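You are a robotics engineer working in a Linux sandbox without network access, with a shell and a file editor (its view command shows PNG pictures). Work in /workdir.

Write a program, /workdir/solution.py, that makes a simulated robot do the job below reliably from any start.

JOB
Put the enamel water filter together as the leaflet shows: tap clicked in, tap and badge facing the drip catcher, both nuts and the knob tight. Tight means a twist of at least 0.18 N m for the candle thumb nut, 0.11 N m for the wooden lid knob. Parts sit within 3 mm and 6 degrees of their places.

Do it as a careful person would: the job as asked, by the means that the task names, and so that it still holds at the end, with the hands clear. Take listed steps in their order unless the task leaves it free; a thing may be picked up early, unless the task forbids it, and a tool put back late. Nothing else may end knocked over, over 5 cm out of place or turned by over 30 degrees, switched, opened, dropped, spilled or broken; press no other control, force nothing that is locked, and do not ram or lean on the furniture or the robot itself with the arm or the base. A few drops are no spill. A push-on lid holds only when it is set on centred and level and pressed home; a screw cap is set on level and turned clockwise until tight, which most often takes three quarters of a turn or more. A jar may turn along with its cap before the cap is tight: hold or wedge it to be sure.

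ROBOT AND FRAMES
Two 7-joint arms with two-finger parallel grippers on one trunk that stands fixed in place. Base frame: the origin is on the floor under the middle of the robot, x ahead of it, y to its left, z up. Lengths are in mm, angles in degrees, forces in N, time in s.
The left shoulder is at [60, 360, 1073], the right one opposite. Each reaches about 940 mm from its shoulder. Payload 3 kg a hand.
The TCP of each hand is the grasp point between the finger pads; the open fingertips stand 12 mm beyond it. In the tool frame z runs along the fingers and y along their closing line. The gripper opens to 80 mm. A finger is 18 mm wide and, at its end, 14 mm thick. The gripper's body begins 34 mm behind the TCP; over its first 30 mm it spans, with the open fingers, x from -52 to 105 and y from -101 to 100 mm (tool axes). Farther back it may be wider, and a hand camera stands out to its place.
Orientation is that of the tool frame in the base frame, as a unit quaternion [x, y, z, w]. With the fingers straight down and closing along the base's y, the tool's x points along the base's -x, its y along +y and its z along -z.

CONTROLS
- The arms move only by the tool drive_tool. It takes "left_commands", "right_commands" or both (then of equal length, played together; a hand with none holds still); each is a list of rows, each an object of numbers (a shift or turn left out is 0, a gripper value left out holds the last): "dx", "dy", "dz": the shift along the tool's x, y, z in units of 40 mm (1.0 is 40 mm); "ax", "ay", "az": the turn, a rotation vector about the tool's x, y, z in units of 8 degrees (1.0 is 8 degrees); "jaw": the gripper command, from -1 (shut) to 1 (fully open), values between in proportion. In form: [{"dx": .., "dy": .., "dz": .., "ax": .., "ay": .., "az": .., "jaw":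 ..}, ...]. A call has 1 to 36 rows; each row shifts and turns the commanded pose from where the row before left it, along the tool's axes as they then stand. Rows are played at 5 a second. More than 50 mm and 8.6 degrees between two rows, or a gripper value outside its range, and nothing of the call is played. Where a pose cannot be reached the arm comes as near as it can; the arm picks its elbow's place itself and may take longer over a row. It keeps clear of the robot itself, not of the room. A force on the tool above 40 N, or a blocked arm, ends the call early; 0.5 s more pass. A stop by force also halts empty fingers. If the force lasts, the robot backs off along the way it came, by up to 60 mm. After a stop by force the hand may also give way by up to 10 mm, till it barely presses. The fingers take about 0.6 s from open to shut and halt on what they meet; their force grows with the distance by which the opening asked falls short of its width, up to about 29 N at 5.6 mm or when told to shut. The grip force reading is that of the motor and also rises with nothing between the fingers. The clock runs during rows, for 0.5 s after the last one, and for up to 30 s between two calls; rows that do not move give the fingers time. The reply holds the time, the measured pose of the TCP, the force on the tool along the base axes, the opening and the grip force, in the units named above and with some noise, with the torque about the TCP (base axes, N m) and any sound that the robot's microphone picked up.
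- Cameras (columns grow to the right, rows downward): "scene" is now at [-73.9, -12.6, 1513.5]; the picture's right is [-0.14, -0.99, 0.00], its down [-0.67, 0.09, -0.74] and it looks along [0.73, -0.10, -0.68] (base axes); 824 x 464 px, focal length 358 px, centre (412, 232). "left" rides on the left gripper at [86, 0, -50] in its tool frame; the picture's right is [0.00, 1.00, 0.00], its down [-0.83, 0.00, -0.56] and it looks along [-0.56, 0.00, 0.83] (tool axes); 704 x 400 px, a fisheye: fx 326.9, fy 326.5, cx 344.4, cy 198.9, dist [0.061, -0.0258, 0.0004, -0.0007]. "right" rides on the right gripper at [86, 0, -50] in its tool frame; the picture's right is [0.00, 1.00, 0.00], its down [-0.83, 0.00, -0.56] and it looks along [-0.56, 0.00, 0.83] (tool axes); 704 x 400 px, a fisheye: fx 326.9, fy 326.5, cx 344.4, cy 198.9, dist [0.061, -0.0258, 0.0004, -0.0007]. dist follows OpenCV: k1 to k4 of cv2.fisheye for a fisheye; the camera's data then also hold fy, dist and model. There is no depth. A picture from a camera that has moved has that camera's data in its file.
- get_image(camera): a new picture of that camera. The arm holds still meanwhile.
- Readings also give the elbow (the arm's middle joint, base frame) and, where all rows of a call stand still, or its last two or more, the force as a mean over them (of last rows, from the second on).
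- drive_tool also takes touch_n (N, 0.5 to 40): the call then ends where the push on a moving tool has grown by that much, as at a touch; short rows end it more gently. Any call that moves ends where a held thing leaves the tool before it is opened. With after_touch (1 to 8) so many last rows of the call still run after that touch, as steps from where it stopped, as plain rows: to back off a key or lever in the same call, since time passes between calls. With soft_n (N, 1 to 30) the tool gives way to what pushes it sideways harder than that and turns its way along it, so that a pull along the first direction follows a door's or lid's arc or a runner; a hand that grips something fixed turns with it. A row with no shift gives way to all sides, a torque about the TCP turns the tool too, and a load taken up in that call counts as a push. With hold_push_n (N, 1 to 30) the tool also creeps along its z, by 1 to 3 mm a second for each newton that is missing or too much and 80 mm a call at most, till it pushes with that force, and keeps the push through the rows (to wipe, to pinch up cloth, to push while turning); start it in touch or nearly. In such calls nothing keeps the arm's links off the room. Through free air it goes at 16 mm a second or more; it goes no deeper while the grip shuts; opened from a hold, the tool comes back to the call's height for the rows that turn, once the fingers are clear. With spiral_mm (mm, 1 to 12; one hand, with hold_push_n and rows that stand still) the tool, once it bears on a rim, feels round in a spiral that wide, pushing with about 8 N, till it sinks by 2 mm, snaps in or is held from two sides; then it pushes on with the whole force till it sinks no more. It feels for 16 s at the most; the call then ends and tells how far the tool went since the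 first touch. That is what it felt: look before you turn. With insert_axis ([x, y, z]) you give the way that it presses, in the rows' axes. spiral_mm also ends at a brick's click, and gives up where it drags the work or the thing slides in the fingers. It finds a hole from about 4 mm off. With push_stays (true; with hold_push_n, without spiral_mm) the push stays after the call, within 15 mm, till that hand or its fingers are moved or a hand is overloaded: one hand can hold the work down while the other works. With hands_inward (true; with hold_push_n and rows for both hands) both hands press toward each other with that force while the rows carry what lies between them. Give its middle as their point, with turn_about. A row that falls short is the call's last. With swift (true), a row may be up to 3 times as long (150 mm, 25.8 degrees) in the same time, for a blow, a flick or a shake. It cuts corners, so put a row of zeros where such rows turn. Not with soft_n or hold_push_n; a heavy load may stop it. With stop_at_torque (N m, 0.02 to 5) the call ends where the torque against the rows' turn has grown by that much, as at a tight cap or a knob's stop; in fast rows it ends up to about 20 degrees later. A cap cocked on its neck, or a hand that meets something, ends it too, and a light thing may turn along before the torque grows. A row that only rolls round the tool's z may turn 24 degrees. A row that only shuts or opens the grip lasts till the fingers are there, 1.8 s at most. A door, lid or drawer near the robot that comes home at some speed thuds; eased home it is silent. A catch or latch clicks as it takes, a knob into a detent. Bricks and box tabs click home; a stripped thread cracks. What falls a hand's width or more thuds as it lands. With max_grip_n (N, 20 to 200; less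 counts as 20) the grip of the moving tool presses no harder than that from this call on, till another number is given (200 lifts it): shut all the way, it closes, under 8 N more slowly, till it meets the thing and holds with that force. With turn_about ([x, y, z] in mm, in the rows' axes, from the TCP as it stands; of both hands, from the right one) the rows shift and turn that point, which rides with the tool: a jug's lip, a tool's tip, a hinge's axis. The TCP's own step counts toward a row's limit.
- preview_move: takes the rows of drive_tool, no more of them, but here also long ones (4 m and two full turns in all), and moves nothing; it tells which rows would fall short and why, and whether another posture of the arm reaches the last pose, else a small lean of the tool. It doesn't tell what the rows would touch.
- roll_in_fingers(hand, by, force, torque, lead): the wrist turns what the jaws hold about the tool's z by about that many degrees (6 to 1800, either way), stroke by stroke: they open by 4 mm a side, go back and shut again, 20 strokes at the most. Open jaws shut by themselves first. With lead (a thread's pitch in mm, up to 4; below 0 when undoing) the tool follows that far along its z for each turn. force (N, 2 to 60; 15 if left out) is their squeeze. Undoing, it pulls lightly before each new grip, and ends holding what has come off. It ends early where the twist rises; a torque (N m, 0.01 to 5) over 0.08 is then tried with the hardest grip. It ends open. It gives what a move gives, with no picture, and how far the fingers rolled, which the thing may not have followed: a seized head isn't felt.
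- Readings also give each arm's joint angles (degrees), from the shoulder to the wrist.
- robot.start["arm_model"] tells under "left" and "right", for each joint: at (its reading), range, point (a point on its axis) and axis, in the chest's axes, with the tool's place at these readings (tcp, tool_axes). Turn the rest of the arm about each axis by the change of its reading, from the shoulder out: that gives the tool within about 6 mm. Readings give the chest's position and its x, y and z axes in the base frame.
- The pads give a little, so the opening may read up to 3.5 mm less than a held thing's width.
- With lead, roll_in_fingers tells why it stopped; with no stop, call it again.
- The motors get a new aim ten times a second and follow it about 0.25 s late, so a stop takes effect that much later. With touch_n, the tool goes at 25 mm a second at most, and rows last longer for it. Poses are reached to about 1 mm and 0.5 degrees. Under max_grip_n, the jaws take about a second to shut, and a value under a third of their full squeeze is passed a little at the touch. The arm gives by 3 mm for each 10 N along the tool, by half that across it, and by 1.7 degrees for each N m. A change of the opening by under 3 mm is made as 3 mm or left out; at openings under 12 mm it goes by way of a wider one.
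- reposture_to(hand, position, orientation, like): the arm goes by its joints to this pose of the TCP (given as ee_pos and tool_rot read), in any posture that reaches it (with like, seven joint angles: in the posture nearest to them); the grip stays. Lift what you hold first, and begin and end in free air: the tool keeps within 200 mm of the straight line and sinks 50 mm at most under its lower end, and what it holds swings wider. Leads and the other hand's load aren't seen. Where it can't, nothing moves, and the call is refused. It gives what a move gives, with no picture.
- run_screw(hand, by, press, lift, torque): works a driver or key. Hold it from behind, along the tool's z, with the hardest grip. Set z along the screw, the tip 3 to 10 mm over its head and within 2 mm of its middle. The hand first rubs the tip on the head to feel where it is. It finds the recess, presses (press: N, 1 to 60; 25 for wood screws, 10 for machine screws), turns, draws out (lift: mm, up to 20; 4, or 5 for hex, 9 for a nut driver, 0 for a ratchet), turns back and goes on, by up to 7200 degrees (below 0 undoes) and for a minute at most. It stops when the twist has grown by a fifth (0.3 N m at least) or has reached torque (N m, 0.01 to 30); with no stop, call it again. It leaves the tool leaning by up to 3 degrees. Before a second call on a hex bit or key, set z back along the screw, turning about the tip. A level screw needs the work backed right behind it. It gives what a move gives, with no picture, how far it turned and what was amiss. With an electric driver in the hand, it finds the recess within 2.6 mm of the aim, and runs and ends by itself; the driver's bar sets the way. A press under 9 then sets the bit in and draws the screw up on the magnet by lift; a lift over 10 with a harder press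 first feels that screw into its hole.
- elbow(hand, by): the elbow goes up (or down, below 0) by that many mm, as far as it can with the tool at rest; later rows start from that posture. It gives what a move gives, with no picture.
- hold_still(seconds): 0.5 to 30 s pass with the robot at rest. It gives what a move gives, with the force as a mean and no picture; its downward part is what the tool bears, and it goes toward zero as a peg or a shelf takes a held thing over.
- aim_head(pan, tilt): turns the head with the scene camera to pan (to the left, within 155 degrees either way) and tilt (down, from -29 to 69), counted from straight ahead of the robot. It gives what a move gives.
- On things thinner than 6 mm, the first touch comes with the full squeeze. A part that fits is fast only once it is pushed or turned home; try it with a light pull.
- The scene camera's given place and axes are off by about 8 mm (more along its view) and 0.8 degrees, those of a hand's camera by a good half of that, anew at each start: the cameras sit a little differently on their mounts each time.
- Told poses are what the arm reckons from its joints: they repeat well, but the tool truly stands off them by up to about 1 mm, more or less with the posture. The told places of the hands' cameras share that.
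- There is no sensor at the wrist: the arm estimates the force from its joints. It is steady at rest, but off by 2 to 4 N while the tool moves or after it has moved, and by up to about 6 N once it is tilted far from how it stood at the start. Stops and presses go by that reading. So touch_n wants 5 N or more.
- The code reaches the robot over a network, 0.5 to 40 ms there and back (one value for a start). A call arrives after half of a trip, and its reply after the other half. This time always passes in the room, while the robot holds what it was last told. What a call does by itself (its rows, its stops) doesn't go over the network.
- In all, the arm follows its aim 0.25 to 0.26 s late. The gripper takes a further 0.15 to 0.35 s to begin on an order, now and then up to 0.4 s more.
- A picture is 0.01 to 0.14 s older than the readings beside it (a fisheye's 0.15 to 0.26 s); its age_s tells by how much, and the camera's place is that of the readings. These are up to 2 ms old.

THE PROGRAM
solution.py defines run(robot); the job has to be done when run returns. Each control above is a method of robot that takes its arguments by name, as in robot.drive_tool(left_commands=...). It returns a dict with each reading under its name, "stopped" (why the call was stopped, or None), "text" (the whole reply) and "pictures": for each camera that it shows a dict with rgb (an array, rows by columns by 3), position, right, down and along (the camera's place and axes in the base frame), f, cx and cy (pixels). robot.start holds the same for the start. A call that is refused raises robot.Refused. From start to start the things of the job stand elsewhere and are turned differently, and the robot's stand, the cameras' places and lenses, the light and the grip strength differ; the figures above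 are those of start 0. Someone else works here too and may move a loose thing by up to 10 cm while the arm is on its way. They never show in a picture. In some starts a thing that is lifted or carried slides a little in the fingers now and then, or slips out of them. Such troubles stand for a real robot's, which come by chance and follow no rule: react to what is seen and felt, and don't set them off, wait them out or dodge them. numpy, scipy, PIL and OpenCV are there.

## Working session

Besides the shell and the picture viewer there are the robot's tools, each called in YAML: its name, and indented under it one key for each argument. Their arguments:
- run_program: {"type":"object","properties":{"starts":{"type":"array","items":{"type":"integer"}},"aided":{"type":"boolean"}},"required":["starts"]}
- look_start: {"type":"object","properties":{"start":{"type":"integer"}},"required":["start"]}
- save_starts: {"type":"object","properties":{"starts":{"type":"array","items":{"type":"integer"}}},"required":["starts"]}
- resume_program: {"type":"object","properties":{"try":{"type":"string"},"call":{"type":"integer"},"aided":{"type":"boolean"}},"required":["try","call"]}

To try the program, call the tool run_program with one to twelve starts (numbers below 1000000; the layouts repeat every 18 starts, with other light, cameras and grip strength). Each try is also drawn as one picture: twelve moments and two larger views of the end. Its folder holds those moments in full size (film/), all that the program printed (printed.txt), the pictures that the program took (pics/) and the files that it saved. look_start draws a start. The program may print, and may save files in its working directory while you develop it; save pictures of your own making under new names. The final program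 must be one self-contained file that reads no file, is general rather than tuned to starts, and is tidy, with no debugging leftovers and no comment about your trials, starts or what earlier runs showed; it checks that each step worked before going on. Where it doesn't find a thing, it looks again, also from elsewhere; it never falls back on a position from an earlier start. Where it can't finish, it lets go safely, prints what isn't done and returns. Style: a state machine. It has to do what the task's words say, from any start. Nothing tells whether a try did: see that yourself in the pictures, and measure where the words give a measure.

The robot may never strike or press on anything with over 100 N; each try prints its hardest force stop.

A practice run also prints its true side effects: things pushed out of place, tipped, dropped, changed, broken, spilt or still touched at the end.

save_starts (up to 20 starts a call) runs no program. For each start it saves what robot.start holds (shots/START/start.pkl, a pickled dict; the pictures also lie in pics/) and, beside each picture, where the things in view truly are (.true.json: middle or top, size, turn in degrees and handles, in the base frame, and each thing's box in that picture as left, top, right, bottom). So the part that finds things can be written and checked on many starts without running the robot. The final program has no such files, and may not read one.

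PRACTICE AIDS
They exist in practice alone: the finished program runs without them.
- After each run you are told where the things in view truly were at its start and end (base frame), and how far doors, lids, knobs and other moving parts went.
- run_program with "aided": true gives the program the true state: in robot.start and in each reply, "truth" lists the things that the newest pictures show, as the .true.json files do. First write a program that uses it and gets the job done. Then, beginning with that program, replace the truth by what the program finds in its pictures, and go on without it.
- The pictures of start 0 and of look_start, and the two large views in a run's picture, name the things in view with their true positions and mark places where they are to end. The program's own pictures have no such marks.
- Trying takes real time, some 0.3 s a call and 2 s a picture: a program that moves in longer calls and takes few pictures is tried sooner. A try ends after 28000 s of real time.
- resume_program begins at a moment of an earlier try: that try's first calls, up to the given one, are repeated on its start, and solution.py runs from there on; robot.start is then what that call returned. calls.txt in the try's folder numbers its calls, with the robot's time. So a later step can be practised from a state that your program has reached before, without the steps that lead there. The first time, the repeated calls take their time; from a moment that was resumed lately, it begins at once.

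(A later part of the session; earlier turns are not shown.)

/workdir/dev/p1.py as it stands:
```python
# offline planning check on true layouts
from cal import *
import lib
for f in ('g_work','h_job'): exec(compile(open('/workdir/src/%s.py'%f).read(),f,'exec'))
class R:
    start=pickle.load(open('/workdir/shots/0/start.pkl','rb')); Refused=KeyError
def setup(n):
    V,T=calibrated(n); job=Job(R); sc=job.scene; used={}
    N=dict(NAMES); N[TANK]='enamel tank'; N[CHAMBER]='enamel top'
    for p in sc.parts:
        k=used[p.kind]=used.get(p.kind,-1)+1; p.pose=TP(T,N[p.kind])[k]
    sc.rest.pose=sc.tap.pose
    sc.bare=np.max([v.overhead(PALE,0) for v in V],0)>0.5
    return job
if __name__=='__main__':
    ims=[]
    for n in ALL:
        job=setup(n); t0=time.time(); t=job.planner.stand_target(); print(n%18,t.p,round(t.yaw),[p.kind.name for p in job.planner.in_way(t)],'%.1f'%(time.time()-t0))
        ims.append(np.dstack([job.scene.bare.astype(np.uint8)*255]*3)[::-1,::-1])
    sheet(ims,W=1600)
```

```bash
cd /workdir; cat src/d_find.py; cat dev/dry.py
```

```text
# ---------------------------------------------------------------- finding parts

@functools.cache
def stencil(region, yaw):
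    """A patch's region, turned by yaw, as a filter that takes the mean over it."""
    x, y = np.meshgrid(*[np.arange(-70, 71) * CELL] * 2, indexing="ij")
    c, s, _ = heading(yaw)
    inside = region(c * x + s * y, c * y - s * x)
    reach = np.abs(np.argwhere(inside) - 70).max()
    return (inside / inside.sum())[70 - reach:71 + reach, 70 - reach:71 + reach].astype(np.float32)


def guesses(kind, view, count):
    """The poses on the table at which the kind's colour patches suit a view best."""
    planes = [(weight * view.overhead(colour, height), region) for colour, height, weight, region in kind.patches]
    scores = np.array([sum(cv2.filter2D(plane, -1, stencil(region, yaw), borderType=cv2.BORDER_CONSTANT)
                           for plane, region in planes) for yaw in kind.yaws])
    for _ in range(count):
        k, i, j = np.unravel_index(scores.argmax(), scores.shape)
        if scores[k, i, j] < 0.35:
            return
        yield Pose.level(GRID[i, j], kind.yaws[k])
        near = int(np.clip(kind.radius / 2, 15, 40) / CELL)
        alike = np.abs(wrap(np.array(kind.yaws) - kind.yaws[k])) < 20
        scores[alike, max(i - near, 0):i + near + 1, max(j - near, 0):j + near + 1] = 0


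def find_mark(kind, pose, views, screens):
    """Fits a pot's yaw by its mark. Where none shows, the mark is taken to be on the hidden side."""
    yaws = np.arange(0, 360, 4)
    poses = [Pose.level(pose.p, yaw) for yaw in yaws]
    matches = [[Match(kind.mark, p, view, 4, screens) for view in views] for p in poses]
    merits = np.array([sum(len(m.points) - 0.5 * m.expected for m in each) for each in matches])
    merits += 0.1 * ndimage.gaussian_filter1d(merits, 8, mode="wrap")
    peaks = np.flatnonzero(merits == ndimage.maximum_filter1d(merits, 5, mode="wrap"))
    fits = [fit(kind.mark, poses[k], views, (1, 1, 0, 0, 0, 5), (5, 3, 2), screens)
            for k in peaks[np.argsort(-merits[peaks])][:5]]
    best = max(fits, key=lambda found: found.merit)
    best.pose = Pose.level(pose.p, best.pose.yaw)
    return best


def landmarks(views):
    """Sightings (part, view, its pose in that view alone) of the plainest parts, each seen often.

    A sighting's height is free, as the camera may be nearer or farther than it is told to be.
    """
    sightings = []
    for kind in (TANK, LID, STAND, CANDLE, SEAL, NUT, KNOB):
        seen = {}
        for view in views:
            for guess in guesses(kind, view, 3):
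                found = fit(kind.shape, guess, [view], np.add(kind.spread, [0, 0, 8, 0, 0, 0]), (10, 8, 6, 4, 2))
                if found.good and found.hits >= 20:
                    foot = Pose.level(view.on_plane(view.project(found.pose.p), TABLE), found.pose.yaw)
                    part = next((p for p in seen if p.pose.distance_to(foot) < 32), None) or Part(kind)
                    part.pose = part.pose or foot
                    seen.setdefault(part, {})[view] = found.pose
        sightings += [(part, *item) for part in seen if len(seen[part]) >= 3 for item in seen[part].items()]
    return sightings


def calibrate(sightings):
    """Fits the cameras' mounts to the sightings and to the hands' own open pads.

    Each view may also be off a little by itself, as the told poses of an arm are.
    """
    parts = list({part: None for part, _, _ in sightings})
    views = list({view: None for _, view, _ in sightings})
    lenses = list({view.lens: None for view in views})
    blocks = {item: slice(6 * k, 6 * k + 6) for k, item in enumerate(lenses + parts + views)}
    spread = np.concatenate([[8, 8, 12, 1, 1, 1]] * len(lenses) + [[0.6] * 3 + [0.04] * 3] * len(views))
    spread = np.insert(spread, 6 * len(lenses), np.concatenate([part.kind.spread for part in parts]) + 1e-4)
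    origins = {part: part.pose for part in parts} | {view: view.tool for view in views}
    values = np.zeros(len(spread))
    for lens in lenses:
        values[blocks[lens]] = lens.mount

    def equations(part, match):
        view, rows = match.view, np.zeros((len(match.points), len(values)))
        pose = part.pose if part else view.tool
        rows[:, blocks[view.lens]] = -(match.slopes(pose, view.pose.p).reshape(-1, 3) @ view.pose.R).reshape(-1, 6)
        if part:
            rows[:, blocks[part]] = match.slopes(pose, pose.p)
            rows[:, blocks[view]] = -match.slopes(pose, view.tool.p)
        return np.c_[rows, match.errors(pose)]

    for reach in (None, 5, 3, 2):
        matches = [(part, Match(part.kind.shape, part.pose if reach else pose, view, reach or 2))
                   for part, view, pose in sightings]
        matches += [(None, Match(PADS, view.tool, view, 2 * reach)) for view in views if reach]
        for scale in (reach, reach / 3, 0.5) if reach else (30, 10, 4, 2, 1):
            rows = np.vstack([equations(part, match) for part, match in matches])
            values += robust_step(rows[:, :-1], rows[:, -1], scale, values, spread)
            for lens in lenses:
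                lens.mount = values[blocks[lens]].copy()
            for part in parts:
                part.pose = origins[part].nudged(values[blocks[part]])
            for view in views:
                view.tool = origins[view].nudged(values[blocks[view]])


class Scene:
    """All parts as they were last seen, and where the table is bare."""

    def __init__(self):
        self.stand, self.rest = Part(STAND), Part(REST)
        self.catcher, self.tank = Part(CATCHER, self.stand, Pose(FRAME)), Part(TANK, self.stand, Pose(SEAT))
        self.tap = Part(TAP, self.tank, Pose([-118.3, 0, 0]))
        self.chamber = Part(CHAMBER, self.tank, Pose(Z * 110))
        self.seals, self.candles = ([Part(kind, self.chamber, Pose([0, y, z])) for y in (ROD_OFFSET, -ROD_OFFSET)]
                                    for kind, z in ((SEAL, 14), (CANDLE, 24)))
        self.nuts = [Part(NUT, candle, Pose(Z * CANDLE.height)) for candle in self.candles]
        self.lid = Part(LID, self.chamber, Pose(Z * 113))
        self.knob = Part(KNOB, self.lid, Pose(Z * 40))
        self.parts = [self.tank, self.chamber, self.stand, self.lid, *self.candles, self.knob,
                      *self.nuts, *self.seals, self.catcher, self.tap]
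        self.bare, self.calibrated = np.zeros(GRID.shape[:2], bool), False

    def known(self, *but):
        return [part for part in (*self.parts, self.rest) if part.pose and part not in but]

    def under(self, part):
        """What lies between the fingers as they take a part."""
        return (part, self.rest) if part is self.tap else (part,)

    def copy(self):
        scene = Scene()
        for ours, theirs in zip((*self.parts, self.rest), (*scene.parts, scene.rest)):
            theirs.pose = ours.pose
        return scene

    def screens(self, *but):
        return [screen for part in self.known(*but) for screen in part.kind.shape.screens(part.pose)]

    def sight(self, part, views, shape=None, spread=None, frame=None):
        """Fits the part near its known pose. Its height may give a little, as the camera's is unsure."""
        spread = spread or (10, 10, 1.5, 0, 0, 0 if part.kind.round else 10)
        nearest = min(view.pose.distance_to(part.pose.shifted(Z * part.kind.height / 2)) for view in views)
        reach = float(np.clip(1800 / nearest, 6, 16))
        return fit(shape or part.kind.shape, part.pose, views, spread, (reach, reach / 2, 3, 2),
                   self.screens(part), frame)

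    def follow(self, part, views, shape=None):
        """Brings the part's pose up to date if it is near where it was; tells whether it is."""
        found = self.sight(part, views, shape)
        if found.good:
            part.pose = Pose.level(at_height(found.pose.p, part.pose.p[2]), found.pose.yaw)
        return found.good

    def search(self, part, views, within=np.inf):
        """Seeks the part on the table where no other part is; tells whether it was found."""
        kind, others, screens = part.kind, self.known(part, self.rest), self.screens(part)

        def possible(pose):
            return ((not part.pose or flat(pose.p - part.pose.p) < within)
                    and all(other.gap(kind, pose) > -4 for other in others if not other.stands_on(part)))

        starts = [guess for view in views for guess in guesses(kind, view, 4)]
        if self.tank.stands_on(part):
            starts = [part.pose.shifted([x, y, 0]) for x, y in itertools.product(range(-48, 49, 12), repeat=2)]
        tried, fits = [], []
        for guess in starts:
            if possible(guess) and not any(guess.distance_to(t) < 8 and guess.angle_to(t) < 10 for t in tried):
                tried.append(guess)
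                fits.append(fit(kind.shape, guess, views, kind.spread, (10, 5, 3, 2), screens))
        best = max((f for f in fits if f.good and possible(f.pose)), key=lambda f: f.merit, default=None)
        if best:
            yaw = part.pose.yaw if kind.round and part.pose else best.pose.yaw
            part.set(Pose.level(best.pose.p, yaw), False)
        return bool(best)

    def notice(self, view, *but):
        """Seeks the loose parts that this view should show and does not."""
        for part in self.known(self.rest, *but):
            if not part.placed:
                found = self.sight(part, [view])
                if found.expected >= 30 and found.support < 0.35:
                    self.search(part, [view], 130)

    def find_yaw(self, pot, views):
        """Sets a pot's yaw by its mark; tells whether the mark showed."""
        found = find_mark(pot.kind, pot.pose, views, self.screens(pot))
        pot.pose = found.pose
        return found.hits >= 20 and found.support > 0.5

    def follow_turn(self, pot, part, shape, views):
        """Brings a pot's yaw up to date by a shape on a part that turns with it; tells whether that showed."""
        axis, screens = Pose(pot.pose.p), self.screens(part)
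        best = max((fit(shape, part.pose.nudged(np.r_[0 * Z, yaw * Z], axis), views, (1, 1, 1.5, 0, 0, 2),
                        (5, 3, 2), screens, axis) for yaw in range(-30, 31, 2)), key=lambda found: found.merit)
        shown = best.hits >= 20 and best.support > 0.45
        if shown:
            pot.pose = Pose.level(pot.pose.p, pot.pose.yaw + best.pose.yaw - part.pose.yaw)
        return shown

    def take_stock(self, views):
        """Finds all loose parts in a survey's views; gives those that did not show."""
        for _ in range(0 if self.calibrated else 2):
            sightings = landmarks(views)
            if len(sightings) < 10:
                return self.parts
            calibrate(sightings)
        missing = [part for part in self.parts if not part.placed
                   and not (part.pose and self.follow(part, views)) and not self.search(part, views)]
        pots = [pot for pot in (self.tank, self.chamber) if not pot.placed and pot not in missing]
        if len(pots) == 2:
            poses = [pot.pose for pot in pots]
            poses.sort(key=lambda pose: max(find_mark(CHAMBER, pose, views, ()).merit, 0))
            self.tank.pose, self.chamber.pose = poses
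        for pot in pots:
            self.find_yaw(pot, views)
        self.rest.pose = self.rest.pose or self.tap.pose
        self.bare = np.max([view.overhead(PALE, 0) for view in views], 0) > 0.5
        self.calibrated |= not missing
        return missing
# offline dry run of the planning with ideal motion and sight; optional random mover
from p1 import *
import random,time,traceback
class FakeFit:
    good=True; support=1; hits=expected=50; merit=25
    def __init__(s,p): s.pose=p
_P=sys.modules['p1'].Planner; _old=_P.route
def _route(s,arm,t):
    r=_old(s,arm,t)
    if not r: sys.modules['p1'].print('NOROUTE',arm.side,arm.aim.p.round(),np.round(hand_angles(arm.aim)[0]),hand_angles(arm.aim)[1].round(),'->',t.p.round(),np.round(hand_angles(t)[0]),hand_angles(t)[1].round(),arm.load and arm.load.kind.name)
    return r
_P.route=_route
def dry(n,seed,verbose=False):
    job=setup(n); sc=job.scene; rng=np.random.default_rng(seed*100+n); log=[]
    victims=set() if seed==0 else set(rng.choice([p for p in sc.parts if p.kind is not TAP],3,replace=False))
    for arm in job.arms:
        def move(*t,arm=arm,**k): arm.aim=arm.pose=t[-1]; arm.stopped=None; return True
        def jaws(o,arm=arm): arm.opening=66 if o==80 and arm.way_out else max(o,4)
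        arm.move=move; arm.jaws=jaws; arm.grips=lambda k:True; arm.rest=arm.unwind=lambda:None; arm.look=lambda:None
        arm.press=lambda *a,**k:True; arm.aim=arm.pose=arm.home
    job.busy=job.arms[0]
    sc.notice=lambda *a:None; sc.follow=sc.find_yaw=sc.follow_turn=lambda *a:True; sc.sight=lambda p,*a,**k:FakeFit(p.pose)
    sc.take_stock=lambda v:[]; job.survey=lambda s:[]
    job.check_hold=lambda *a:True; job.screw_down=lambda *a:None
    def lower(arm,t,b): job.go(arm,t); return 0
    job.lower=lower; job.push_home=lambda arm,t,a:(job.go(arm,t),True)[1]; job.aim_tap=lambda arm:sc.tap.goal@arm.hold.inverse()
    job.engage=lambda arm,part,place:job.go(arm,part.base.pose@place@arm.hold.inverse())
    def seals():
        for s in sc.seals:
            if not s.placed: job.thread_on(s,(83,91,97))
        return job.place_candles
    seals.__name__='place_seals'; job.place_seals=seals
    def locate(part,arm):
        if part in victims and not part.placed and part.source is None and not (part is sc.stand and job.target and part.pose.distance_to(job.target)<12):
            victims.discard(part)
            for _ in range(200):
                p=Pose.level(part.pose.p+heading(rng.uniform(0,360))*rng.uniform(30,100),part.pose.yaw+rng.uniform(-15,15))
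                c=p(part.kind.cloud)
                if c[:,0].min()>530 and c[:,0].max()<990 and abs(c[:,1]).max()<640 and all(o.gap(part.kind,p)>8 for o in sc.known(part)):
                    log.append('mover %s %s->%s'%(part.kind.name,part.pose.p[:2].round(),p.p[:2].round())); part.pose=p; break
    job.locate=locate
    old=job.relay
    def relay(part,*a):
        r=old(part,*a); log.append('relay %s %s'%(part.kind.name,part.pose.p[:2].round() if r else 'FAILED')); return r
    job.relay=relay
    sys.modules['p1'].print=lambda *a:log.append(' '.join(map(str,a)))
    t0=time.time()
    try: job.run()
    except Exception: log.append(traceback.format_exc())
    del sys.modules['p1'].print
    ok=log[-1].startswith('The water')
    print(n%18,seed,'OK ' if ok else 'BAD',sc.stand.pose.p[1].round(),'%.0fs'%(time.time()-t0),'; '.join(log[:-1] if ok else log)[:600],flush=True)
    return job
if __name__=='__main__':
    seeds=[int(s) for s in sys.argv[1].split(',')]; L=[n for n in ALL if len(sys.argv)<3 or str(n%18) in sys.argv[2].split(',')]
    for seed in seeds:
        for n in L: dry(n,seed)
```

```bash
cd /workdir; cat dev/debug.py; cat an.sh lg.sh; ./an.sh 051 2>&1 | head -80
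```

```text
# ======== debugging aids (development only)
import time as _time
np.set_printoptions(suppress=True, precision=1, linewidth=200)
_NAMES={STAND:'oak filter stand',CATCHER:'drip catcher',TANK:'enamel tank',CHAMBER:'enamel top',TAP:'push-in tap',CANDLE:'filter candle',LID:'enamel lid',SEAL:'candle seal',NUT:'candle thumb nut',KNOB:'wooden lid knob'}
_S={'truth':[],'calls':0,'t':0,'pic':0}
class _Robot:
    def __init__(s,r): s.r=r; s.start=r.start; s.Refused=r.Refused
    def __getattr__(s,n):
        def f(**k):
            _S['calls']+=1
            rep=getattr(s.r,n)(**k)
            if 'time' in rep: _S['t']=rep['time']
            if n=='get_image': _S['truth']=rep.get('truth',[]); _S['pic']=_S['calls']
            for l in rep['text'].splitlines():
                if l.startswith('heard'): _log('   ',l)
            if rep.get('stopped') and 'as much as was asked' not in rep['stopped'] and 'torque' not in rep['stopped']: _log('    STOP',rep['stopped'][:110])
            return rep
        return f
import builtins as _bi
def _log(*a):
    with open('log.txt','a') as f: _bi.print('%4d %4.0f'%(_S['calls'],_S['t']),*a,file=f)
def print(*a): _log('!!',*a); _bi.print(_S['calls'],' '.join(map(str,a))[:110])
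def _true(kind,pose):
    c=[t for t in _S['truth'] if t['name'].startswith(_NAMES.get(kind,'??'))]
    if not c: return ''
    mid=pose(Z*(42 if kind is TAP else kind.height/2))
    t=min(c,key=lambda t:np.linalg.norm(mid-t['centre']))
    return 'err %s'%(mid-t['centre'])+('' if kind.round and not kind.mark else ' yaw %.1f'%wrap(pose.yaw-t['yaw']-90))+(' tilt %s'%t['tilt'] if t['tilt'] and kind is not TAP else '')
def _hand(p): y,l=hand_angles(p); return '%s yaw %.0f lean %.0f'%(p.p.round(),y,np.linalg.norm(l))
def _wrap(cls,name,after=None,before=None):
    f=getattr(cls,name)
    def g(self,*a,**k):
        if before: before(self,*a,**k)
        r=f(self,*a,**k)
        if after: after(r,self,*a,**k)
        return r
    g.__name__=name; setattr(cls,name,g)
_last=[None]
for _n in 'take_stock place_stand place_catcher place_tank fit_tap place_chamber place_seals place_candles fit_nuts square_up place_lid fit_knob finish recover'.split():
    def _b(self,_n=_n):
        if _last[0]!=_n: _log('==',_n)
        _last[0]=_n
    _wrap(Job,_n,before=_b)
_quiet=[0]
_wrap(Scene,'notice',before=lambda *a:_quiet.__setitem__(0,1),after=lambda *a:_quiet.__setitem__(0,0))
_wrap(Scene,'take_stock',before=lambda *a:_quiet.__setitem__(0,1),after=lambda r,s,v:(_quiet.__setitem__(0,0),_log('  stock missing',[p.kind.name for p in r])))
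_wrap(Scene,'sight',after=lambda r,s,part,views,*a,**k:_quiet[0] or _log('    see',part.kind.name,'%d/%d'%(r.hits,r.expected),r.pose.p,'tilt %.1f'%r.pose.tilt if r.pose.tilt>.05 else '',_true(part.kind,r.pose)))
_wrap(Scene,'search',after=lambda r,s,part,views,*a:len(views)>1 or _log('    search',part.kind.name,r,part.pose.p,_true(part.kind,part.pose)))
_wrap(Scene,'find_yaw',after=lambda r,s,part,views:_log('    yaw',part.kind.name,r,'%.1f'%part.pose.yaw,_true(part.kind,part.pose)))
_wrap(Scene,'follow_turn',after=lambda r,s,pot,part,sh,views:_log('    turn',pot.kind.name,r,'%.1f'%pot.pose.yaw,(lambda f:'%d/%d'%(f.hits,f.expected))(fit(sh,part.pose,views,(1,1,1.5,0,0,0),(3,2),s.screens(part))),_true(pot.kind,pot.pose)))
_wrap(Job,'aim_tap',after=lambda r,s,arm:_log('   aim',r.p,'socket',(r@arm.hold@s.scene.tap.place.inverse()).p-s.scene.tank.pose.p,_true(TANK,s.scene.tank.pose),_true(TAP,arm.load.pose)))
_wrap(Planner,'transfer',after=lambda r,s,part,*a,**k:_log('  plan',part.kind.name,*(('%.1f'%r.cost,r.arm.side,_hand(part.pose@r.grip),'->',_hand(r.goal@r.grip)) if r else ('NONE',))))
_wrap(Planner,'stand_target',after=lambda r,s:_log('  target',r.p,round(r.yaw),[p.kind.name for p in s.in_way(r)]))
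_wrap(Worker,'lower',after=lambda r,s,arm,*a:_log('   lowered to %.1f above'%r,arm.pose.p,'F',arm.force,'open',arm.opening))
def _held(r,s,arm,v):
    k=arm.load.kind; g=min(k.grips,key=lambda g:g.distance_to(arm.hold.inverse())+g.angle_to(arm.hold.inverse())); d=arm.hold@g; f=fit(k.held,arm.load.pose,[v],(.01,0,0,0,0,0),(2,),s.scene.screens(arm.load))
    _log('    hold',k.name,r,'%d/%d'%(f.hits,f.expected),d.p,Rotation.from_matrix(d.R).as_rotvec(degrees=True),_true(k,arm.load.pose))
_wrap(Worker,'check_hold',after=_held)
_wrap(Job,'confirm',after=lambda r,s,part,*a:_log('   confirm',part.kind.name,r))
_wrap(Job,'push_home',after=lambda r,s,arm,*a:_log('   pushed',r,arm.pose.p,arm.force))
def _pots():
    return ' '.join('%s %d'%(t['name'][-4:],t['yaw']+90) for t in _S['truth'] if t['centre'][2]>800 and t['name'][:6]=='enamel' or t['centre'][2]>1000)
_wrap(Job,'stroke',after=lambda r,s,arm,part,d,P:(r>.12 and arm.look(),_log('   stroke %d P%d -> %d twist %.2f'%(d,P,s.turned[part],r),arm.pose.p[2],_pots() if r>.12 else '')))
_wrap(Arm,'press',after=lambda r,s,rows,*a,**k:len(rows)==5 and _log('   pressed',k,s.pose.p,s.force))
_wrap(Job,'square_up',after=lambda r,s:_log('   facing %.1f %.1f'%(s.facing(s.scene.tank),s.facing(s.scene.chamber)),_pots()))
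import pickle as _pk
def _keep(r,s):
    with open('views.pkl','ab') as f: _pk.dump(dict(call=_S['calls'],side=s.side,p=s.pose.p,R=s.pose.R,opening=s.opening,joints=s.joints,mount=s.lens.mount,gains=s.lens.gains,truth=_S['truth']),f)
_wrap(Arm,'look',after=_keep)
def _restore(job):
    sc=job.scene; used={}; sc.calibrated=True
    for arm in job.arms:
        m,g=_SNAP['lens'][arm.side]; arm.lens.mount,arm.lens.gains=np.array(m),np.array(g,np.float32)
        if arm.side==_SNAP['busy']: job.busy=arm
    def true(p):
        L=[v for n,v in _SNAP['T'].items() if n.startswith(_NAMES[p.kind])][0]; L=sorted(L,key=lambda t:t[0][2])
        k=used[p.kind]=used.get(p.kind,-1)+1; c,y=L[min(k,len(L)-1)]
        return Pose.level(np.array(c)-Z*(42 if p.kind is TAP else p.kind.height/2),y+90)
    names=dict(catcher=sc.catcher,tank=sc.tank,tap=sc.tap,chamber=sc.chamber,s0=sc.seals[0],s1=sc.seals[1],c0=sc.candles[0],c1=sc.candles[1],n0=sc.nuts[0],n1=sc.nuts[1],lid=sc.lid,knob=sc.knob)
    sc.stand.pose=true(sc.stand); job.target=sc.stand.pose; P=_SNAP['placed']
    if P and P[0].startswith('-'): P=list(names)[:list(names).index(P[0][1:])+1]
    for n,p in names.items():
        if n in P:
            p.set(Pose.level(at_height(true(p).p,p.goal.p[2]),[v for k,v in _SNAP['T'].items() if k.startswith(_NAMES[p.kind])][0][0][1]+90) if n in('tank','chamber','lid') else p.goal,True)
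            if p.kind in (NUT,KNOB): job.tight.add(p)
        else: p.pose=true(p); p.pose=Pose(at_height(p.pose.p,TABLE),p.pose.R)
    c,y=_SNAP['T']['tap rest'][0]; sc.rest.pose=Pose.level(at_height(c,TABLE),y+90)@Pose([8,0,0])
    sc.bare=(GRID[...,0]>535)&(GRID[...,1]>-520)
def run(robot):
    r=_Robot(robot)
    if '_SNAP' in globals(): r.start=robot.hold_still(seconds=0.5)
    job=Job(r)
    try:
        if '_SNAP' in globals():
            _restore(job); first=[job.take_stock]; job.take_stock=lambda:(job.__dict__.pop('take_stock'),job.place_stand)[1]
        experiment(job) if 'experiment' in globals() else job.run()
    finally: _log('end; cpu %.0f s'%_time.process_time())
#!/bin/bash
# an.sh RUN : events and odd holds of all starts of a run
for d in runs/$1_*; do echo "# $d"; grep -E '!!|STOP|heard' $d/log.txt | grep -v -e snap -e 'put together' | cut -c1-170; python3 - $d <<'P'
import sys,re
out=[];cur=[]
for l in open(sys.argv[1]+'/log.txt'):
    m=re.search(r'hold (.*) (True|False) (\d+)/(\d+) \[(.*?)\] \[(.*?)\](.*)',l)
    if m:
        p=list(map(float,m[5].split())); r=list(map(float,m[6].split()))
        if abs(p[2])>3.5 or max(map(abs,r))>6 or m[2]=='False' or int(m[3])<0.35*int(m[4]): print(l.rstrip()[:150])
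    m=re.search(r'err \[(.*?)\]',l)
    if m and ' see ' in l:
        e=list(map(float,m[1].split())); h,x=map(int,re.search(r'(\d+)/(\d+)',l).groups())
        if 2<max(map(abs,e)) and h>0.6*x and h>=12: print(l.rstrip()[:150])
    if 'confirm' in l and 'False' in l or 'pushed False' in l or ' search ' in l: print(l.rstrip()[:150])
    m=re.search(r'stroke (\d+).*twist (\S+)',l)
    if m:
        if float(m[2])>0.12: cur.append(m[2][1:])
    elif cur and ('see' in l or 'plan' in l): out.append(' '.join(cur)); cur=[]
print('   twists:',' | '.join(out))
P
done
#!/bin/sh
# lg.sh run_start from-pattern [lines]
awk "/$2/{f=1} f" runs/$1*/log.txt | grep -v '  stock' | sed 's/  */ /g; s/\[ /[/g' | cut -c1-170 | head -${3:-60}
# runs/051_start57
 189  298     see tap 60/89 [590.5 -22.6 796.1]  err [2.5 0.4 1.1] yaw 1.7
   twists: .15 .33 | .16 .31 | .24
# runs/051_start63
   twists: .26 .21 .16 .38 | .23 .39 | .32
# runs/051_start73
 406  643 !! place_candles: there is no free way for the right hand
 535  865 !! place_candles: the filter candle is not down on its seal
 242  394     search lid False [744.6 581.  730. ] err [-0.4  0.   0.5]
 535  865    confirm filter candle False
 572  912     see filter candle 37/60 [704.5  53.9 928.9]  err [ 0.5 -2.1 -1.1]
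1130 1858     search stand False [666.9  11.2 730. ] err [ 0.9 -0.8  0. ] yaw 0.4
1136 1863     search stand False [666.9  11.2 730. ] err [ 0.9 -0.8  0. ] yaw 0.4
1141 1867     search stand False [666.9  11.2 730. ] err [ 0.9 -0.8  0. ] yaw 0.4
   twists: .21 .36 | .32 | .16 .28
# runs/051_start74
 166  290     STOP stopped in row 5 (left hand): the held thing left the tool; the commanded pose is now the measured one
 166  290 !! place_tank: the tank is no longer in the fingers
1147 1851 !! fit_knob: the fingers got no hold of the lid knob
1115 1808     see lid knob 37/48 [ 776.6 -224.9  733.2]  err [ 2.6 -8.9  3.2]
1124 1820     see lid knob 35/48 [ 776.1 -224.   732.7]  err [ 2.1 -8.   2.7]
1133 1832     see lid knob 36/48 [ 776.3 -223.8  733.1]  err [ 2.3 -7.8  3.1]
1142 1845     see lid knob 35/48 [ 777.4 -227.4  734.4]  err [  3.4 -11.4   4.4]
1193 1909     see lid knob 34/48 [ 777.4 -226.3  733.8]  err [  3.4 -10.3   3.8]
1211 1937     hold lid knob True 9/38 [-0.6  0.  -0.1] [-0.1  0.2  0.1] err [-0.7  1.6  0.4]
   twists: .19 .25 .33 | .33 | .15 .27
# runs/051_start76
 429  702     STOP stopped in row 27 (right hand): the arm was blocked (forearm on something outside); the commanded pose is now 
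 429  702 !! fit_nuts: the right hand stopped on its way: stopped in row 27 (right hand): the arm was blocked (forearm on something outside); the commanded pose is now th
1042 1675     STOP stopped in row 5 (right hand): it sank and bears again, or is held from two sides; the commanded pose is now t
  83  161     search candle seal False [ 596.5 -253.4  730. ] err [ 0.5 -0.4  0. ]
 333  521     search filter candle True [ 578.6 -343.5  730. ] err [ 0.6 -0.5  0. ]
   twists: .20 .34 | .13 .20 .38 | .31
# runs/051_start77
 330  549 !! place_seals: the fingers did not close on the candle seal
 324  542     search candle seal False [ 595.9 -438.4  730. ] err [-86.1 -43.4   0. ]
 733 1234     hold thumb nut True 15/43 [ 0.1 -0.  -0.9] [-0.3 -0.2  0.4] err [0.5 0.1 1.2]
 946 1606     hold lid True 42/48 [1.4 0.2 6.4] [ 0.3 -0.1  0.2] err [ 0.5 -0.1  1. ]
 952 1611     hold lid True 42/48 [1.4 0.1 6.5] [ 0.2 -0.2  0.2] err [-0.1 -0.3  0.7]
 957 1615     hold lid True 43/49 [1.4 0.  6.5] [ 0.3 -0.1  0.2] err [-0.3 -0.6  0.3]
   twists: .15 .30 | .20 .34 | .18 .17
# runs/051_start82
  36   79     search stand False [783.1 -72.8 730. ] err [-44.9  24.2   0. ] yaw -1.6
  60  124     search stand False [783.1 -72.8 730. ] err [-44.9  24.2   0. ] yaw -1.6
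  85  166     search stand False [783.1 -72.8 730. ] err [-44.9  24.2   0. ] yaw -1.6
  85  166     search stand False [783.1 -72.8 730. ] err [-44.9  24.2   0. ] yaw -1.6
  89  169     search stand True [828.2 -97.8 730. ] err [ 0.2 -0.8  0. ] yaw -0.5
 197  333     search lid False [774.4 419.7 730. ] err [-0.6 -0.3  0.5]
 224  364     hold tank True 48/56 [ 0.2 -0.2  4.1] [ 1.5 -0.   0.1] err [-0.8 -0.1 -0.7] yaw -0.2 tilt 1
 228  367     hold tank True 48/56 [ 0.4 -0.1  4.2] [1.5 0.1 0.4] err [-0.6  0.2 -0.1] yaw 0.0
   twists: .18 .28 .32 | .14 .22 .23 .25 | .26
# runs/051_start87
 149  271     search lid False [725.5 617.9 730. ] err [-2.5  0.9  0.5]
 166  294     see stand 59/87 [660.4  16.1 729.1]  err [-1.6  2.1 -0.9] yaw -0.1
 277  450     search lid False [725.5 617.9 730. ] err [-2.5  0.9  0.5]
 317  512     see top chamber 68/89 [ 915.  -122.5  727.9]  err [-1.   2.5 -2.1] yaw -0.7
 327  525     hold top chamber True 13/17 [ 1.4 -0.1  3.7] [-1.9 -1.1  0. ] err [-1.7  3.5 -4.4] yaw 0.2 tilt 1
 792 1322     hold thumb nut True 14/42 [ 0.1  0.  -0.3] [-0.1 -0.1 -0.2] err [-0.8  0.7 -0.4]
1002 1681     see lid knob 48/48 [ 831.9 -327.2  729.2]  err [-2.1  0.8 -0.8]
1006 1688     see lid knob 47/48 [ 831.7 -326.8  729. ]  err [-2.3  1.2 -1. ]
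   twists: .25 .30 | .25 .25 | .15 .28
```

```bash
cd /workdir; ./lg.sh 051_start73 '== place_candles' 75; echo; grep -h "plan filter candle" runs/048_*/log.txt runs/051_*/log.txt | cut -c1-150
```

```text
 392 622 == place_candles
 392 622 plan filter candle 11.4 right [739. -372. 798.] yaw 0 lean 20 -> [703. 55. 1006.] yaw -66 lean 20
 397 630 see filter candle 78/79 [738.5 -372.1 730.4] err [0.5 -0.1 0.4]
 401 637 see filter candle 62/62 [738.6 -372.1 730.2] err [0.6 -0.1 0.2]
 406 643 !! place_candles: there is no free way for the right hand
 406 643 == recover
 410 647 hold filter candle True 47/48 [-0.1 -0. -0.9] [-0.1 -0.2 0. ] err [0.3 -0.6 0.6]
 412 655 lowered to 0.7 above [737.7 -372.5 797.9] F [1. 0.8 -0.5] open 44.2
 416 659 see filter candle 78/79 [738. -372.8 730.3] err [-0. -0.8 0.3]
 416 659 == take_stock
 447 694 see stand 227/253 [666.3 11. 730.5] err [0.3 0. 0.5] yaw 0.4
 447 694 see top chamber 90/96 [709. 16.3 906.6] err [-0. 0.3 0.6] yaw -0.5
 447 694 turn tank True 6.9 82/103 err [0.7 -0.2 0. ] yaw -0.1
 447 694 turn top chamber True 8.3 40/40 err [-0. 0.3 0. ] yaw -0.7
 447 694 == place_stand
 447 694 == place_catcher
 447 694 == place_tank
 447 694 == fit_tap
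 447 694 == place_chamber
 447 694 == place_seals
 447 694 == place_candles
 447 694 plan filter candle 11.4 right [738. -373. 798.] yaw 15 lean 20 -> [703. 55. 1006.] yaw -67 lean 20
 452 702 see filter candle 77/79 [738.1 -372.7 730.4] err [0.1 -0.7 0.4]
 456 708 see filter candle 60/60 [738.3 -373. 730.4] err [0.3 -1. 0.4]
 466 726 hold filter candle True 48/48 [0.5 -0. -0.6] [0.3 0.1 0.1] err [-0.2 -0.3 0.8]
 466 726 see top chamber 68/73 [708.7 16.8 906.5] err [-0.3 0.8 0.5] yaw -0.6
 470 730 hold filter candle True 48/48 [0.4 -0.1 -0.8] [0.3 -0.1 0.1] err [-0.1 -0.1 0.7]
 470 730 see top chamber 63/65 [708.7 16.3 906.5] err [-0.3 0.3 0.5] yaw -0.6
 474 749 lowered to 4.2 above [703.1 57.5 1009.7] F [0.9 -0.1 -1.6] open 44.2
 477 756 hold filter candle True 48/48 [0.4 -0.1 -0.7] [0.2 -0.1 0.1] err [0.4 -0.4 1.1]
 477 756 see top chamber 65/66 [708.5 18.2 906.6] err [0.5 0.2 0.6] yaw 0.3
 483 761 hold filter candle True 48/48 [0.4 -0.1 -0.8] [0.3 -0.2 0.1] err [0.4 -0.1 0.9]
 483 761 see top chamber 64/65 [708.6 18.1 906.6] err [0.6 0.1 0.6] yaw 0.3
 486 763 hold filter candle True 48/48 [0.4 -0.1 -0.8] [0.3 -0.2 0.1] err [-0.1 -0.5 0.8]
 486 763 see top chamber 63/65 [708.5 18.3 906.6] err [0.5 0.3 0.6] yaw 0.2
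 493 785 lowered to 3.9 above [703.9 59.2 1009.6] F [0.3 -1.7 -1.4] open 44.2
 496 793 hold filter candle True 48/48 [0.4 -0.1 -0.8] [0.2 -0.4 0.1] err [-0.3 0.4 1.1]
 496 793 see top chamber 62/64 [708.4 19.5 906.6] err [0.4 0.5 0.6] yaw 0.1
 502 797 hold filter candle True 48/48 [0.4 -0. -0.8] [0.2 -0.4 0.1] err [0.3 -0.8 0.6]
 502 797 see top chamber 62/65 [708.5 19.3 906.5] err [0.5 0.3 0.5] yaw 0.0
 508 802 hold filter candle True 48/48 [0.3 -0. -0.7] [0.2 -0.4 0.1] err [-0.3 -0.7 0.6]
 508 802 see top chamber 63/65 [708.4 19.2 906.4] err [0.4 0.2 0.4] yaw 0.1
 515 824 lowered to 3.6 above [701.6 58.7 1009.3] F [2.3 -1.9 -1.9] open 44.2
 518 832 hold filter candle True 48/48 [0.5 0. -0.7] [0.1 -0.4 0.1] err [-0.1 0.1 1. ] tilt 1
 518 832 see top chamber 60/63 [707.5 19.9 906.5] err [0.5 -0.1 0.5] yaw 0.1
 524 836 hold filter candle True 48/48 [0.5 0. -0.8] [0.1 -0.5 0.1] err [-0.2 -0.6 0.9]
 524 836 see top chamber 63/65 [707.5 19.7 906.5] err [0.5 -0.3 0.5] yaw 0.0
 530 857 lowered to 1.2 above [704.3 55.1 1006.8] F [0.3 1. -2.5] open 44.2
 535 865 see filter candle 70/82 [704.8 55.2 930.1] tilt 0.3 err [0.8 -0.6 0.1]
 535 865 confirm filter candle False
 535 865 !! place_candles: the filter candle is not down on its seal
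 535 865 == recover
 535 865 == take_stock
 566 901 see stand 224/253 [666.5 11.3 730.7] err [0.5 -0.7 0.7] yaw 0.4
 566 901 see top chamber 95/101 [709. 18. 906.8] err [0. -0. 0.8] yaw 1.0
 566 901 turn tank True 6.8 78/103 err [-0.2 -0.9 0. ] yaw -0.2
 566 901 turn top chamber True 7.3 40/40 err [0. -0. 0.] yaw 0.3
 566 901 == place_stand
 566 901 == place_catcher
 566 901 == place_tank
 566 901 == fit_tap
 566 901 == place_chamber
 566 901 == place_seals
 566 901 == place_candles
 566 901 plan filter candle 10.0 left [705. 56. 998.] yaw -82 lean 0 -> [704. 57. 998.] yaw -83 lean 0
 572 912 see filter candle 37/60 [704.5 53.9 928.9] err [0.5 -2.1 -1.1]
 583 927 hold filter candle True 65/67 [1.7 0. 0.4] [-0.4 -0.1 -0.1] err [0.1 0.3 1. ]
 583 927 see top chamber 90/94 [708.7 18.1 906.6] err [-0.3 0.1 0.6] yaw 0.7
 589 932 hold filter candle True 64/67 [1.6 -0. 0.3] [-0.3 -0.2 -0.1] err [0.4 -0.4 0.6]
 589 932 see top chamber 80/84 [708.8 18.1 906.9] err [-0.2 0.1 0.9] yaw 0.8
 593 954 lowered to -0.3 above [703.4 54.9 998.9] F [1.9 0.5 0.4] open 43.4
 599 963 see filter candle 68/81 [703.7 56.1 929.9] tilt 0.7 err [0.5 -0.5 -0.1]
 599 963 confirm filter candle True
 599 963 plan filter candle 5.5 right [627. -134. 798.] yaw 30 lean 0 -> [714. -21. 998.] yaw 98 lean 0
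 605 973 see filter candle 80/80 [627.4 -133.6 730.5] err [0.4 0.4 0.5]

 296  478   plan filter candle 4.5 right [ 738. -440.  798.] yaw -15 lean 0 -> [707. -28. 998.] yaw 91 lean 0
 330  546   plan filter candle 3.5 right [ 612. -533.  798.] yaw 0 lean 0 -> [ 709. -106.  998.] yaw 91 lean 0
 294  497   plan filter candle NONE
 294  497   plan filter candle 10.1 left [ 887. -561.  798.] yaw -120 lean 20 -> [ 708.  -42. 1006.] yaw -89 lean 20
 294  497   plan filter candle 4.1 right [ 887. -561.  798.] yaw 75 lean 0 -> [708. -42. 998.] yaw 91 lean 0
 294  497   plan filter candle 10.1 left [ 887. -561.  798.] yaw -135 lean 20 -> [ 708.  -42. 1006.] yaw -89 lean 20
 294  497   plan filter candle 5.1 right [ 887. -561.  798.] yaw 15 lean 0 -> [708. -42. 998.] yaw 91 lean 0
 294  497   plan filter candle 4.1 right [ 887. -561.  798.] yaw 75 lean 0 -> [708. -42. 998.] yaw 91 lean 0
 294  497   plan filter candle 4.0 right [ 887. -561.  798.] yaw 105 lean 0 -> [708. -42. 998.] yaw 91 lean 0
 294  497   plan filter candle 4.2 right [ 887. -561.  798.] yaw 75 lean 0 -> [708. -42. 998.] yaw 91 lean 0
 294  497   plan filter candle 4.6 right [ 887. -561.  798.] yaw 75 lean 0 -> [708. -42. 998.] yaw 91 lean 0
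 294  497   plan filter candle 6.8 right [ 887. -561.  798.] yaw -15 lean 35 -> [ 614. -510.  798.] yaw 60 lean 35
 317  542   plan filter candle 4.1 right [ 614. -510.  798.] yaw 75 lean 0 -> [708. -42. 998.] yaw 91 lean 0
 353  610   plan filter candle 3.5 right [ 656. -390.  798.] yaw 0 lean 0 -> [ 709. -120.  998.] yaw 91 lean 0
 282  453   plan filter candle 7.6 right [ 733. -210.  798.] yaw 45 lean 0 -> [704.  19. 998.] yaw 92 lean 0
 289  465   plan filter candle 7.7 right [ 733. -209.  798.] yaw 45 lean 0 -> [704.  19. 998.] yaw 92 lean 0
 322  527   plan filter candle 3.6 right [ 592. -249.  798.] yaw 45 lean 0 -> [707. -55. 998.] yaw 91 lean 0
 325  517   plan filter candle 5.4 right [ 644. -239.  798.] yaw 30 lean 0 -> [706.   2. 998.] yaw 93 lean 0
 360  584   plan filter candle 3.5 right [ 587. -467.  798.] yaw 0 lean 0 -> [710. -75. 998.] yaw 93 lean 0
 326  541   plan filter candle 4.6 right [ 762. -421.  798.] yaw -60 lean 0 -> [703. -12. 998.] yaw 92 lean 0
 367  620   plan filter candle 3.7 right [ 575. -215.  798.] yaw 75 lean 0 -> [707. -89. 998.] yaw 92 lean 0
 325  533   plan filter candle 5.5 right [ 813. -370.  798.] yaw 0 lean 0 -> [702.  17. 998.] yaw 98 lean 0
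 358  599   plan filter candle 3.8 right [ 662. -444.  798.] yaw 45 lean 0 -> [713. -60. 998.] yaw 98 lean 0
 286  451   plan filter candle 10.9 right [ 733. -210.  798.] yaw -60 lean 20 -> [ 704.   21. 1006.] yaw -74 lean 20
 350  580   plan filter candle 3.6 right [ 592. -249.  798.] yaw 45 lean 0 -> [706. -55. 998.] yaw 91 lean 0
 327  533   plan filter candle 5.5 right [ 814. -370.  798.] yaw 0 lean 0 -> [702.  18. 998.] yaw 99 lean 0
 358  597   plan filter candle 4.0 right [ 662. -444.  798.] yaw 45 lean 0 -> [715. -59. 998.] yaw 99 lean 0
 392  622   plan filter candle 11.4 right [ 739. -372.  798.] yaw 0 lean 20 -> [ 703.   55. 1006.] yaw -66 lean 20
 447  694   plan filter candle 11.4 right [ 738. -373.  798.] yaw 15 lean 20 -> [ 703.   55. 1006.] yaw -67 lean 20
 566  901   plan filter candle 10.0 left [705.  56. 998.] yaw -82 lean 0 -> [704.  57. 998.] yaw -83 lean 0
 599  963   plan filter candle 5.5 right [ 627. -134.  798.] yaw 30 lean 0 -> [714. -21. 998.] yaw 98 lean 0
 398  638   plan filter candle NONE
 398  638   plan filter candle 5.1 left [ 931. -332.  798.] yaw -105 lean 0 -> [707.   3. 998.] yaw -88 lean 0
 398  638   plan filter candle 5.1 left [ 931. -332.  798.] yaw -60 lean 0 -> [707.   3. 998.] yaw -88 lean 0
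 398  638   plan filter candle 5.1 left [ 931. -332.  798.] yaw -90 lean 0 -> [707.   3. 998.] yaw -88 lean 0
 398  638   plan filter candle 5.2 left [ 931. -332.  798.] yaw -90 lean 0 -> [707.   3. 998.] yaw -88 lean 0
 398  638   plan filter candle 5.3 right [ 931. -332.  798.] yaw 135 lean 0 -> [707.   3. 998.] yaw 92 lean 0
 398  638   plan filter candle 5.3 right [ 931. -332.  798.] yaw 30 lean 0 -> [707.   3. 998.] yaw 92 lean 0
 398  638   plan filter candle 5.3 right [ 931. -332.  798.] yaw 0 lean 0 -> [707.   3. 998.] yaw 92 lean 0
 398  638   plan filter candle 5.3 right [ 931. -332.  798.] yaw 150 lean 0 -> [707.   3. 998.] yaw 92 lean 0
 398  638   plan filter candle 8.1 right [ 931. -332.  798.] yaw 0 lean 35 -> [ 794. -420.  798.] yaw 0 lean 35
 422  679   plan filter candle 5.3 right [ 793. -420.  798.] yaw 135 lean 0 -> [707.   3. 998.] yaw 92 lean 0
 457  748   plan filter candle 3.8 right [ 575. -230.  798.] yaw 75 lean 0 -> [710. -75. 998.] yaw 92 lean 0
 328  513   plan filter candle 3.5 right [ 655. -371.  798.] yaw 60 lean 0 -> [705. -72. 998.] yaw 93 lean 0
 333  521   plan filter candle 4.2 right [ 579. -344.  798.] yaw 45 lean 0 -> [705. -72. 998.] yaw 93 lean 0
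 365  583   plan filter candle 3.5 right [ 691. -503.  798.] yaw 15 lean 0 -> [ 709. -150.  998.] yaw 93 lean 0
  30   39   plan filter candle 2.6 right [582. -45. 798.] yaw 75 lean 0 -> [ 794. -384.  798.] yaw 105 lean 0
 390  634   plan filter candle 11.9 right [ 627. -155.  798.] yaw -165 lean 20 -> [ 706.   38. 1006.] yaw -71 lean 20
 465  784   plan filter candle 4.4 right [ 794. -385.  798.] yaw 105 lean 0 -> [711. -38. 998.] yaw 93 lean 0
 398  640   plan filter candle 4.7 right [ 668. -245.  798.] yaw 45 lean 0 -> [709. -42. 998.] yaw 90 lean 0
 438  711   plan filter candle 3.5 right [ 678. -487.  798.] yaw 120 lean 0 -> [ 709. -119.  998.] yaw 90 lean 0
 415  664   plan filter candle 11.7 right [ 693. -174.  798.] yaw -45 lean 20 -> [ 702.   55. 1006.] yaw -71 lean 20
 509  860   plan filter candle 4.6 right [ 697. -396.  798.] yaw 0 lean 0 -> [706. -20. 998.] yaw 93 lean 0
```

```bash
cd /workdir; ./lg.sh 047_start43 '== place_seals' 60; grep -h "plan candle seal" runs/04[78]_*/log.txt runs/051_*/log.txt | grep -v 'lean 0$' | cut -c1-150
```

```text
 227 368 == place_seals
 227 368 plan candle seal 12.8 left [571. -114. 745.] yaw -120 lean 20 -> [707. 60. 1012.] yaw -103 lean 20
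 232 381 see candle seal 43/60 [570.2 -114.8 729.2] err [-0.8 -0.8 -0.8]
 236 388 see candle seal 23/60 [567.1 -120. 724. ] err [-3.9 -6. -6. ]
 245 402 hold candle seal True 36/41 [-0.1 -0.1 0.5] [-0.3 0.3 0.2] err [-0.3 -1.4 -1.1]
 245 402 see top chamber 99/107 [708.7 20.8 906.5] err [-0.3 -0.2 0.5] yaw -0.0
 248 405 hold candle seal True 36/41 [-0.1 -0.2 0.5] [-0.3 0.3 0.2] err [-0.6 -1.5 -0.8]
 248 405 see top chamber 94/95 [708.6 20.8 906.5] err [-0.4 -0.2 0.5] yaw -0.0
 253 412 lowered to 14.6 above [707.4 59.5 1027.8] F [-1.2 -1.2 -1.3] open 28.1
 256 415 hold candle seal True 34/41 [-0.1 -0.1 0.2] [-0.3 0.3 0.2] err [-0. -1.1 -1. ] tilt 1
 256 415 see top chamber 85/87 [708.6 20.9 906.6] err [-0.4 -0.1 0.6] yaw -0.0
 262 420 hold candle seal True 36/41 [0. -0.1 0.2] [-0.3 0.3 0.2] err [0.1 -1.4 -1.1] tilt 1
 262 420 see top chamber 93/93 [708.5 20.9 906.5] err [-0.5 -0.1 0.5] yaw 0.1
 267 427 lowered to 15.0 above [708.9 59.1 1027.8] F [-1.6 0.4 0.3] open 28.1
 270 430 hold candle seal True 34/41 [-0.1 -0.2 0.5] [-0.3 0.3 0.2] err [-0.6 -1.2 -0.6]
 270 430 see top chamber 94/95 [709. 21.1 906.5] err [-0. 0.1 0.5] yaw -0.0
 276 434 hold candle seal True 34/41 [-0.1 -0.2 0.6] [-0.3 0.3 0.2] err [-0.4 -1.2 -0.9]
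 276 434 see top chamber 95/97 [709.2 21.1 906.5] err [0.2 0.1 0.5] yaw -0.1
 281 442 lowered to 14.4 above [706.8 59.8 1027.7] F [0.3 -2.2 -0.3] open 28.1
 284 444 hold candle seal True 35/41 [-0.1 -0.2 0.6] [-0.3 0.3 0.2] err [-0. -0.8 -0.8] tilt 1
 284 444 see top chamber 90/91 [708.4 21.8 906.6] err [-0.6 -0.2 0.6] yaw 0.3
 288 447 hold candle seal True 35/41 [-0.3 -0.1 0.7] [-0.3 0.3 0.2] err [-0.3 -1.7 -1.3] tilt 1
 288 447 see top chamber 94/95 [708.5 21.7 906.5] err [-0.5 -0.3 0.5] yaw 0.2
 291 453 lowered to 15.8 above [707. 62. 1029.2] F [-0.4 -0.4 0.5] open 28.1
 294 455 hold candle seal True 34/41 [-0.1 -0.1 0.6] [-0.3 0.3 0.2] err [-0.1 -1.4 -0.7]
 294 455 see top chamber 84/86 [708.7 21.9 906.5] err [-0.3 -0.1 0.5] yaw 0.2
 299 459 hold candle seal True 35/41 [0. -0.2 0.1] [-0.3 0.3 0.2] err [-0.2 -1.4 -0.1] tilt 1
 299 459 see top chamber 92/92 [708.5 21.6 906.8] err [-0.5 -0.4 0.8] yaw 0.2
 302 467 lowered to 0.8 above [706.9 59.2 1013.9] F [-2.5 -2.6 -0.4] open 31.2
 307 474 plan candle seal 6.4 right [854. -342. 745.] yaw 150 lean 20 -> [710. -17. 1004.] yaw 122 lean 20
 312 485 see candle seal 59/60 [854.1 -340.9 730.7] err [0.1 1.1 0.7]
 316 492 see candle seal 60/60 [853.7 -340.9 730.6] err [-0.3 1.1 0.6]
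 324 506 hold candle seal True 33/42 [0.1 -0.1 -0. ] [-0.3 0.2 -0.3] err [-0.1 1.6 -0.8]
 324 506 see top chamber 85/88 [708.4 22.4 906.2] err [-0.6 0.4 0.2] yaw 0.4
 330 510 hold candle seal True 36/42 [-0.2 -0. 0.2] [-0.3 0.2 -0.3] err [-1.2 1.1 -0.8] tilt 1
 330 510 see top chamber 74/79 [708.3 22. 906.4] err [-0.7 0. 0.4] yaw 0.5
 334 514 hold candle seal True 34/41 [-0.1 0.1 0.1] [-0.3 0.2 -0.3] err [-1.3 1.2 -0.7]
 334 514 see top chamber 72/78 [708.1 22.2 906.4] err [-0.9 0.2 0.4] yaw 0.4
 336 522 lowered to 1.0 above [710.1 -17. 1005.7] F [2.3 -2.3 1. ] open 31.2
 341 530 == place_candles
 341 530 plan filter candle 15.8 right [654. -122. 798.] yaw -60 lean 20 -> [706. 61. 1006.] yaw -73 lean 20
 345 538 see filter candle 76/79 [653. -121.8 730.3] err [-1. 0.2 0.3]
 349 545 see filter candle 66/68 [653.6 -122. 730.1] err [-0.4 0. 0.1]
 355 558 hold filter candle True 54/55 [0.4 -0.2 -0.5] [0.3 0.2 -0.1] err [-0.8 0.5 0.4]
 355 558 see top chamber 70/76 [708.2 21.9 906.4] err [-0.8 0.9 0.4] yaw 0.5
 359 561 hold filter candle True 55/55 [0.4 -0.2 -0.7] [0.3 -0. -0.1] err [-0.6 -0. 0.9]
 359 561 see top chamber 62/64 [708.3 21.8 906.5] err [-0.7 0.8 0.5] yaw 0.5
 366 583 lowered to 4.1 above [706.4 62.2 1009.8] F [3.8 -4. 1. ] open 44.5
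 369 590 hold filter candle True 54/54 [0.5 -0.1 -0.7] [0.3 -0. -0.1] err [-0. 0.4 0.1] tilt 1
 369 590 see top chamber 63/64 [707.8 22.9 906.4] err [-0.2 -0.1 0.4] yaw 0.4
 375 595 hold filter candle True 55/55 [0.4 -0.2 -0.8] [0.3 -0.1 -0.1] err [-0.6 -0.1 0.6]
 375 595 see top chamber 62/63 [707.8 22.8 906.3] err [-0.2 -0.2 0.3] yaw 0.3
 380 616 lowered to 4.4 above [708.1 62.3 1009.9] F [0.4 -3.6 1.2] open 44.5
 383 623 hold filter candle True 54/54 [0.5 -0.1 -0.6] [0.3 0. -0.1] err [-0.1 -0. -0.2]
 383 623 see top chamber 63/65 [708. 23.1 906.3] err [-1. 0.1 0.3] yaw 0.3
 388 627 hold filter candle True 55/56 [0.5 -0.3 -0.7] [0.4 -0.1 -0.1] err [-0.7 0.3 0.4]
 388 627 see top chamber 60/63 [707.8 23.2 906.3] err [-1.2 0.2 0.3] yaw 0.2
 392 646 lowered to 4.3 above [704.9 63.4 1009.8] F [3.5 -5.5 2.5] open 44.5
 395 654 hold filter candle True 56/56 [0.6 -0.2 -0.7] [0.5 -1.1 -0.1] err [-0.2 -0.1 -0.2] tilt 1
 395 654 see top chamber 62/63 [706.7 23.1 906. ] err [-0.3 0.1 0. ] yaw 0.2
 331  554   plan candle seal 11.6 left [614. 481. 745.] yaw 15 lean 20 -> [ 707.  -87. 1018.] yaw 136 lean 20
 227  368   plan candle seal 12.8 left [ 571. -114.  745.] yaw -120 lean 20 -> [ 707.   60. 1012.] yaw -103 lean 20
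 307  474   plan candle seal 6.4 right [ 854. -342.  745.] yaw 150 lean 20 -> [ 710.  -17. 1004.] yaw 122 lean 20
 294  463   plan candle seal 7.6 right [ 654. -296.  745.] yaw -45 lean 20 -> [ 711.  -75. 1012.] yaw 108 lean 20
 295  483   plan candle seal 11.5 left [596. 462. 745.] yaw 30 lean 20 -> [ 707.  -89. 1018.] yaw 137 lean 20
 289  456   plan candle seal 6.1 right [ 842. -494.  745.] yaw 135 lean 20 -> [ 709. -149. 1012.] yaw 92 lean 20
```

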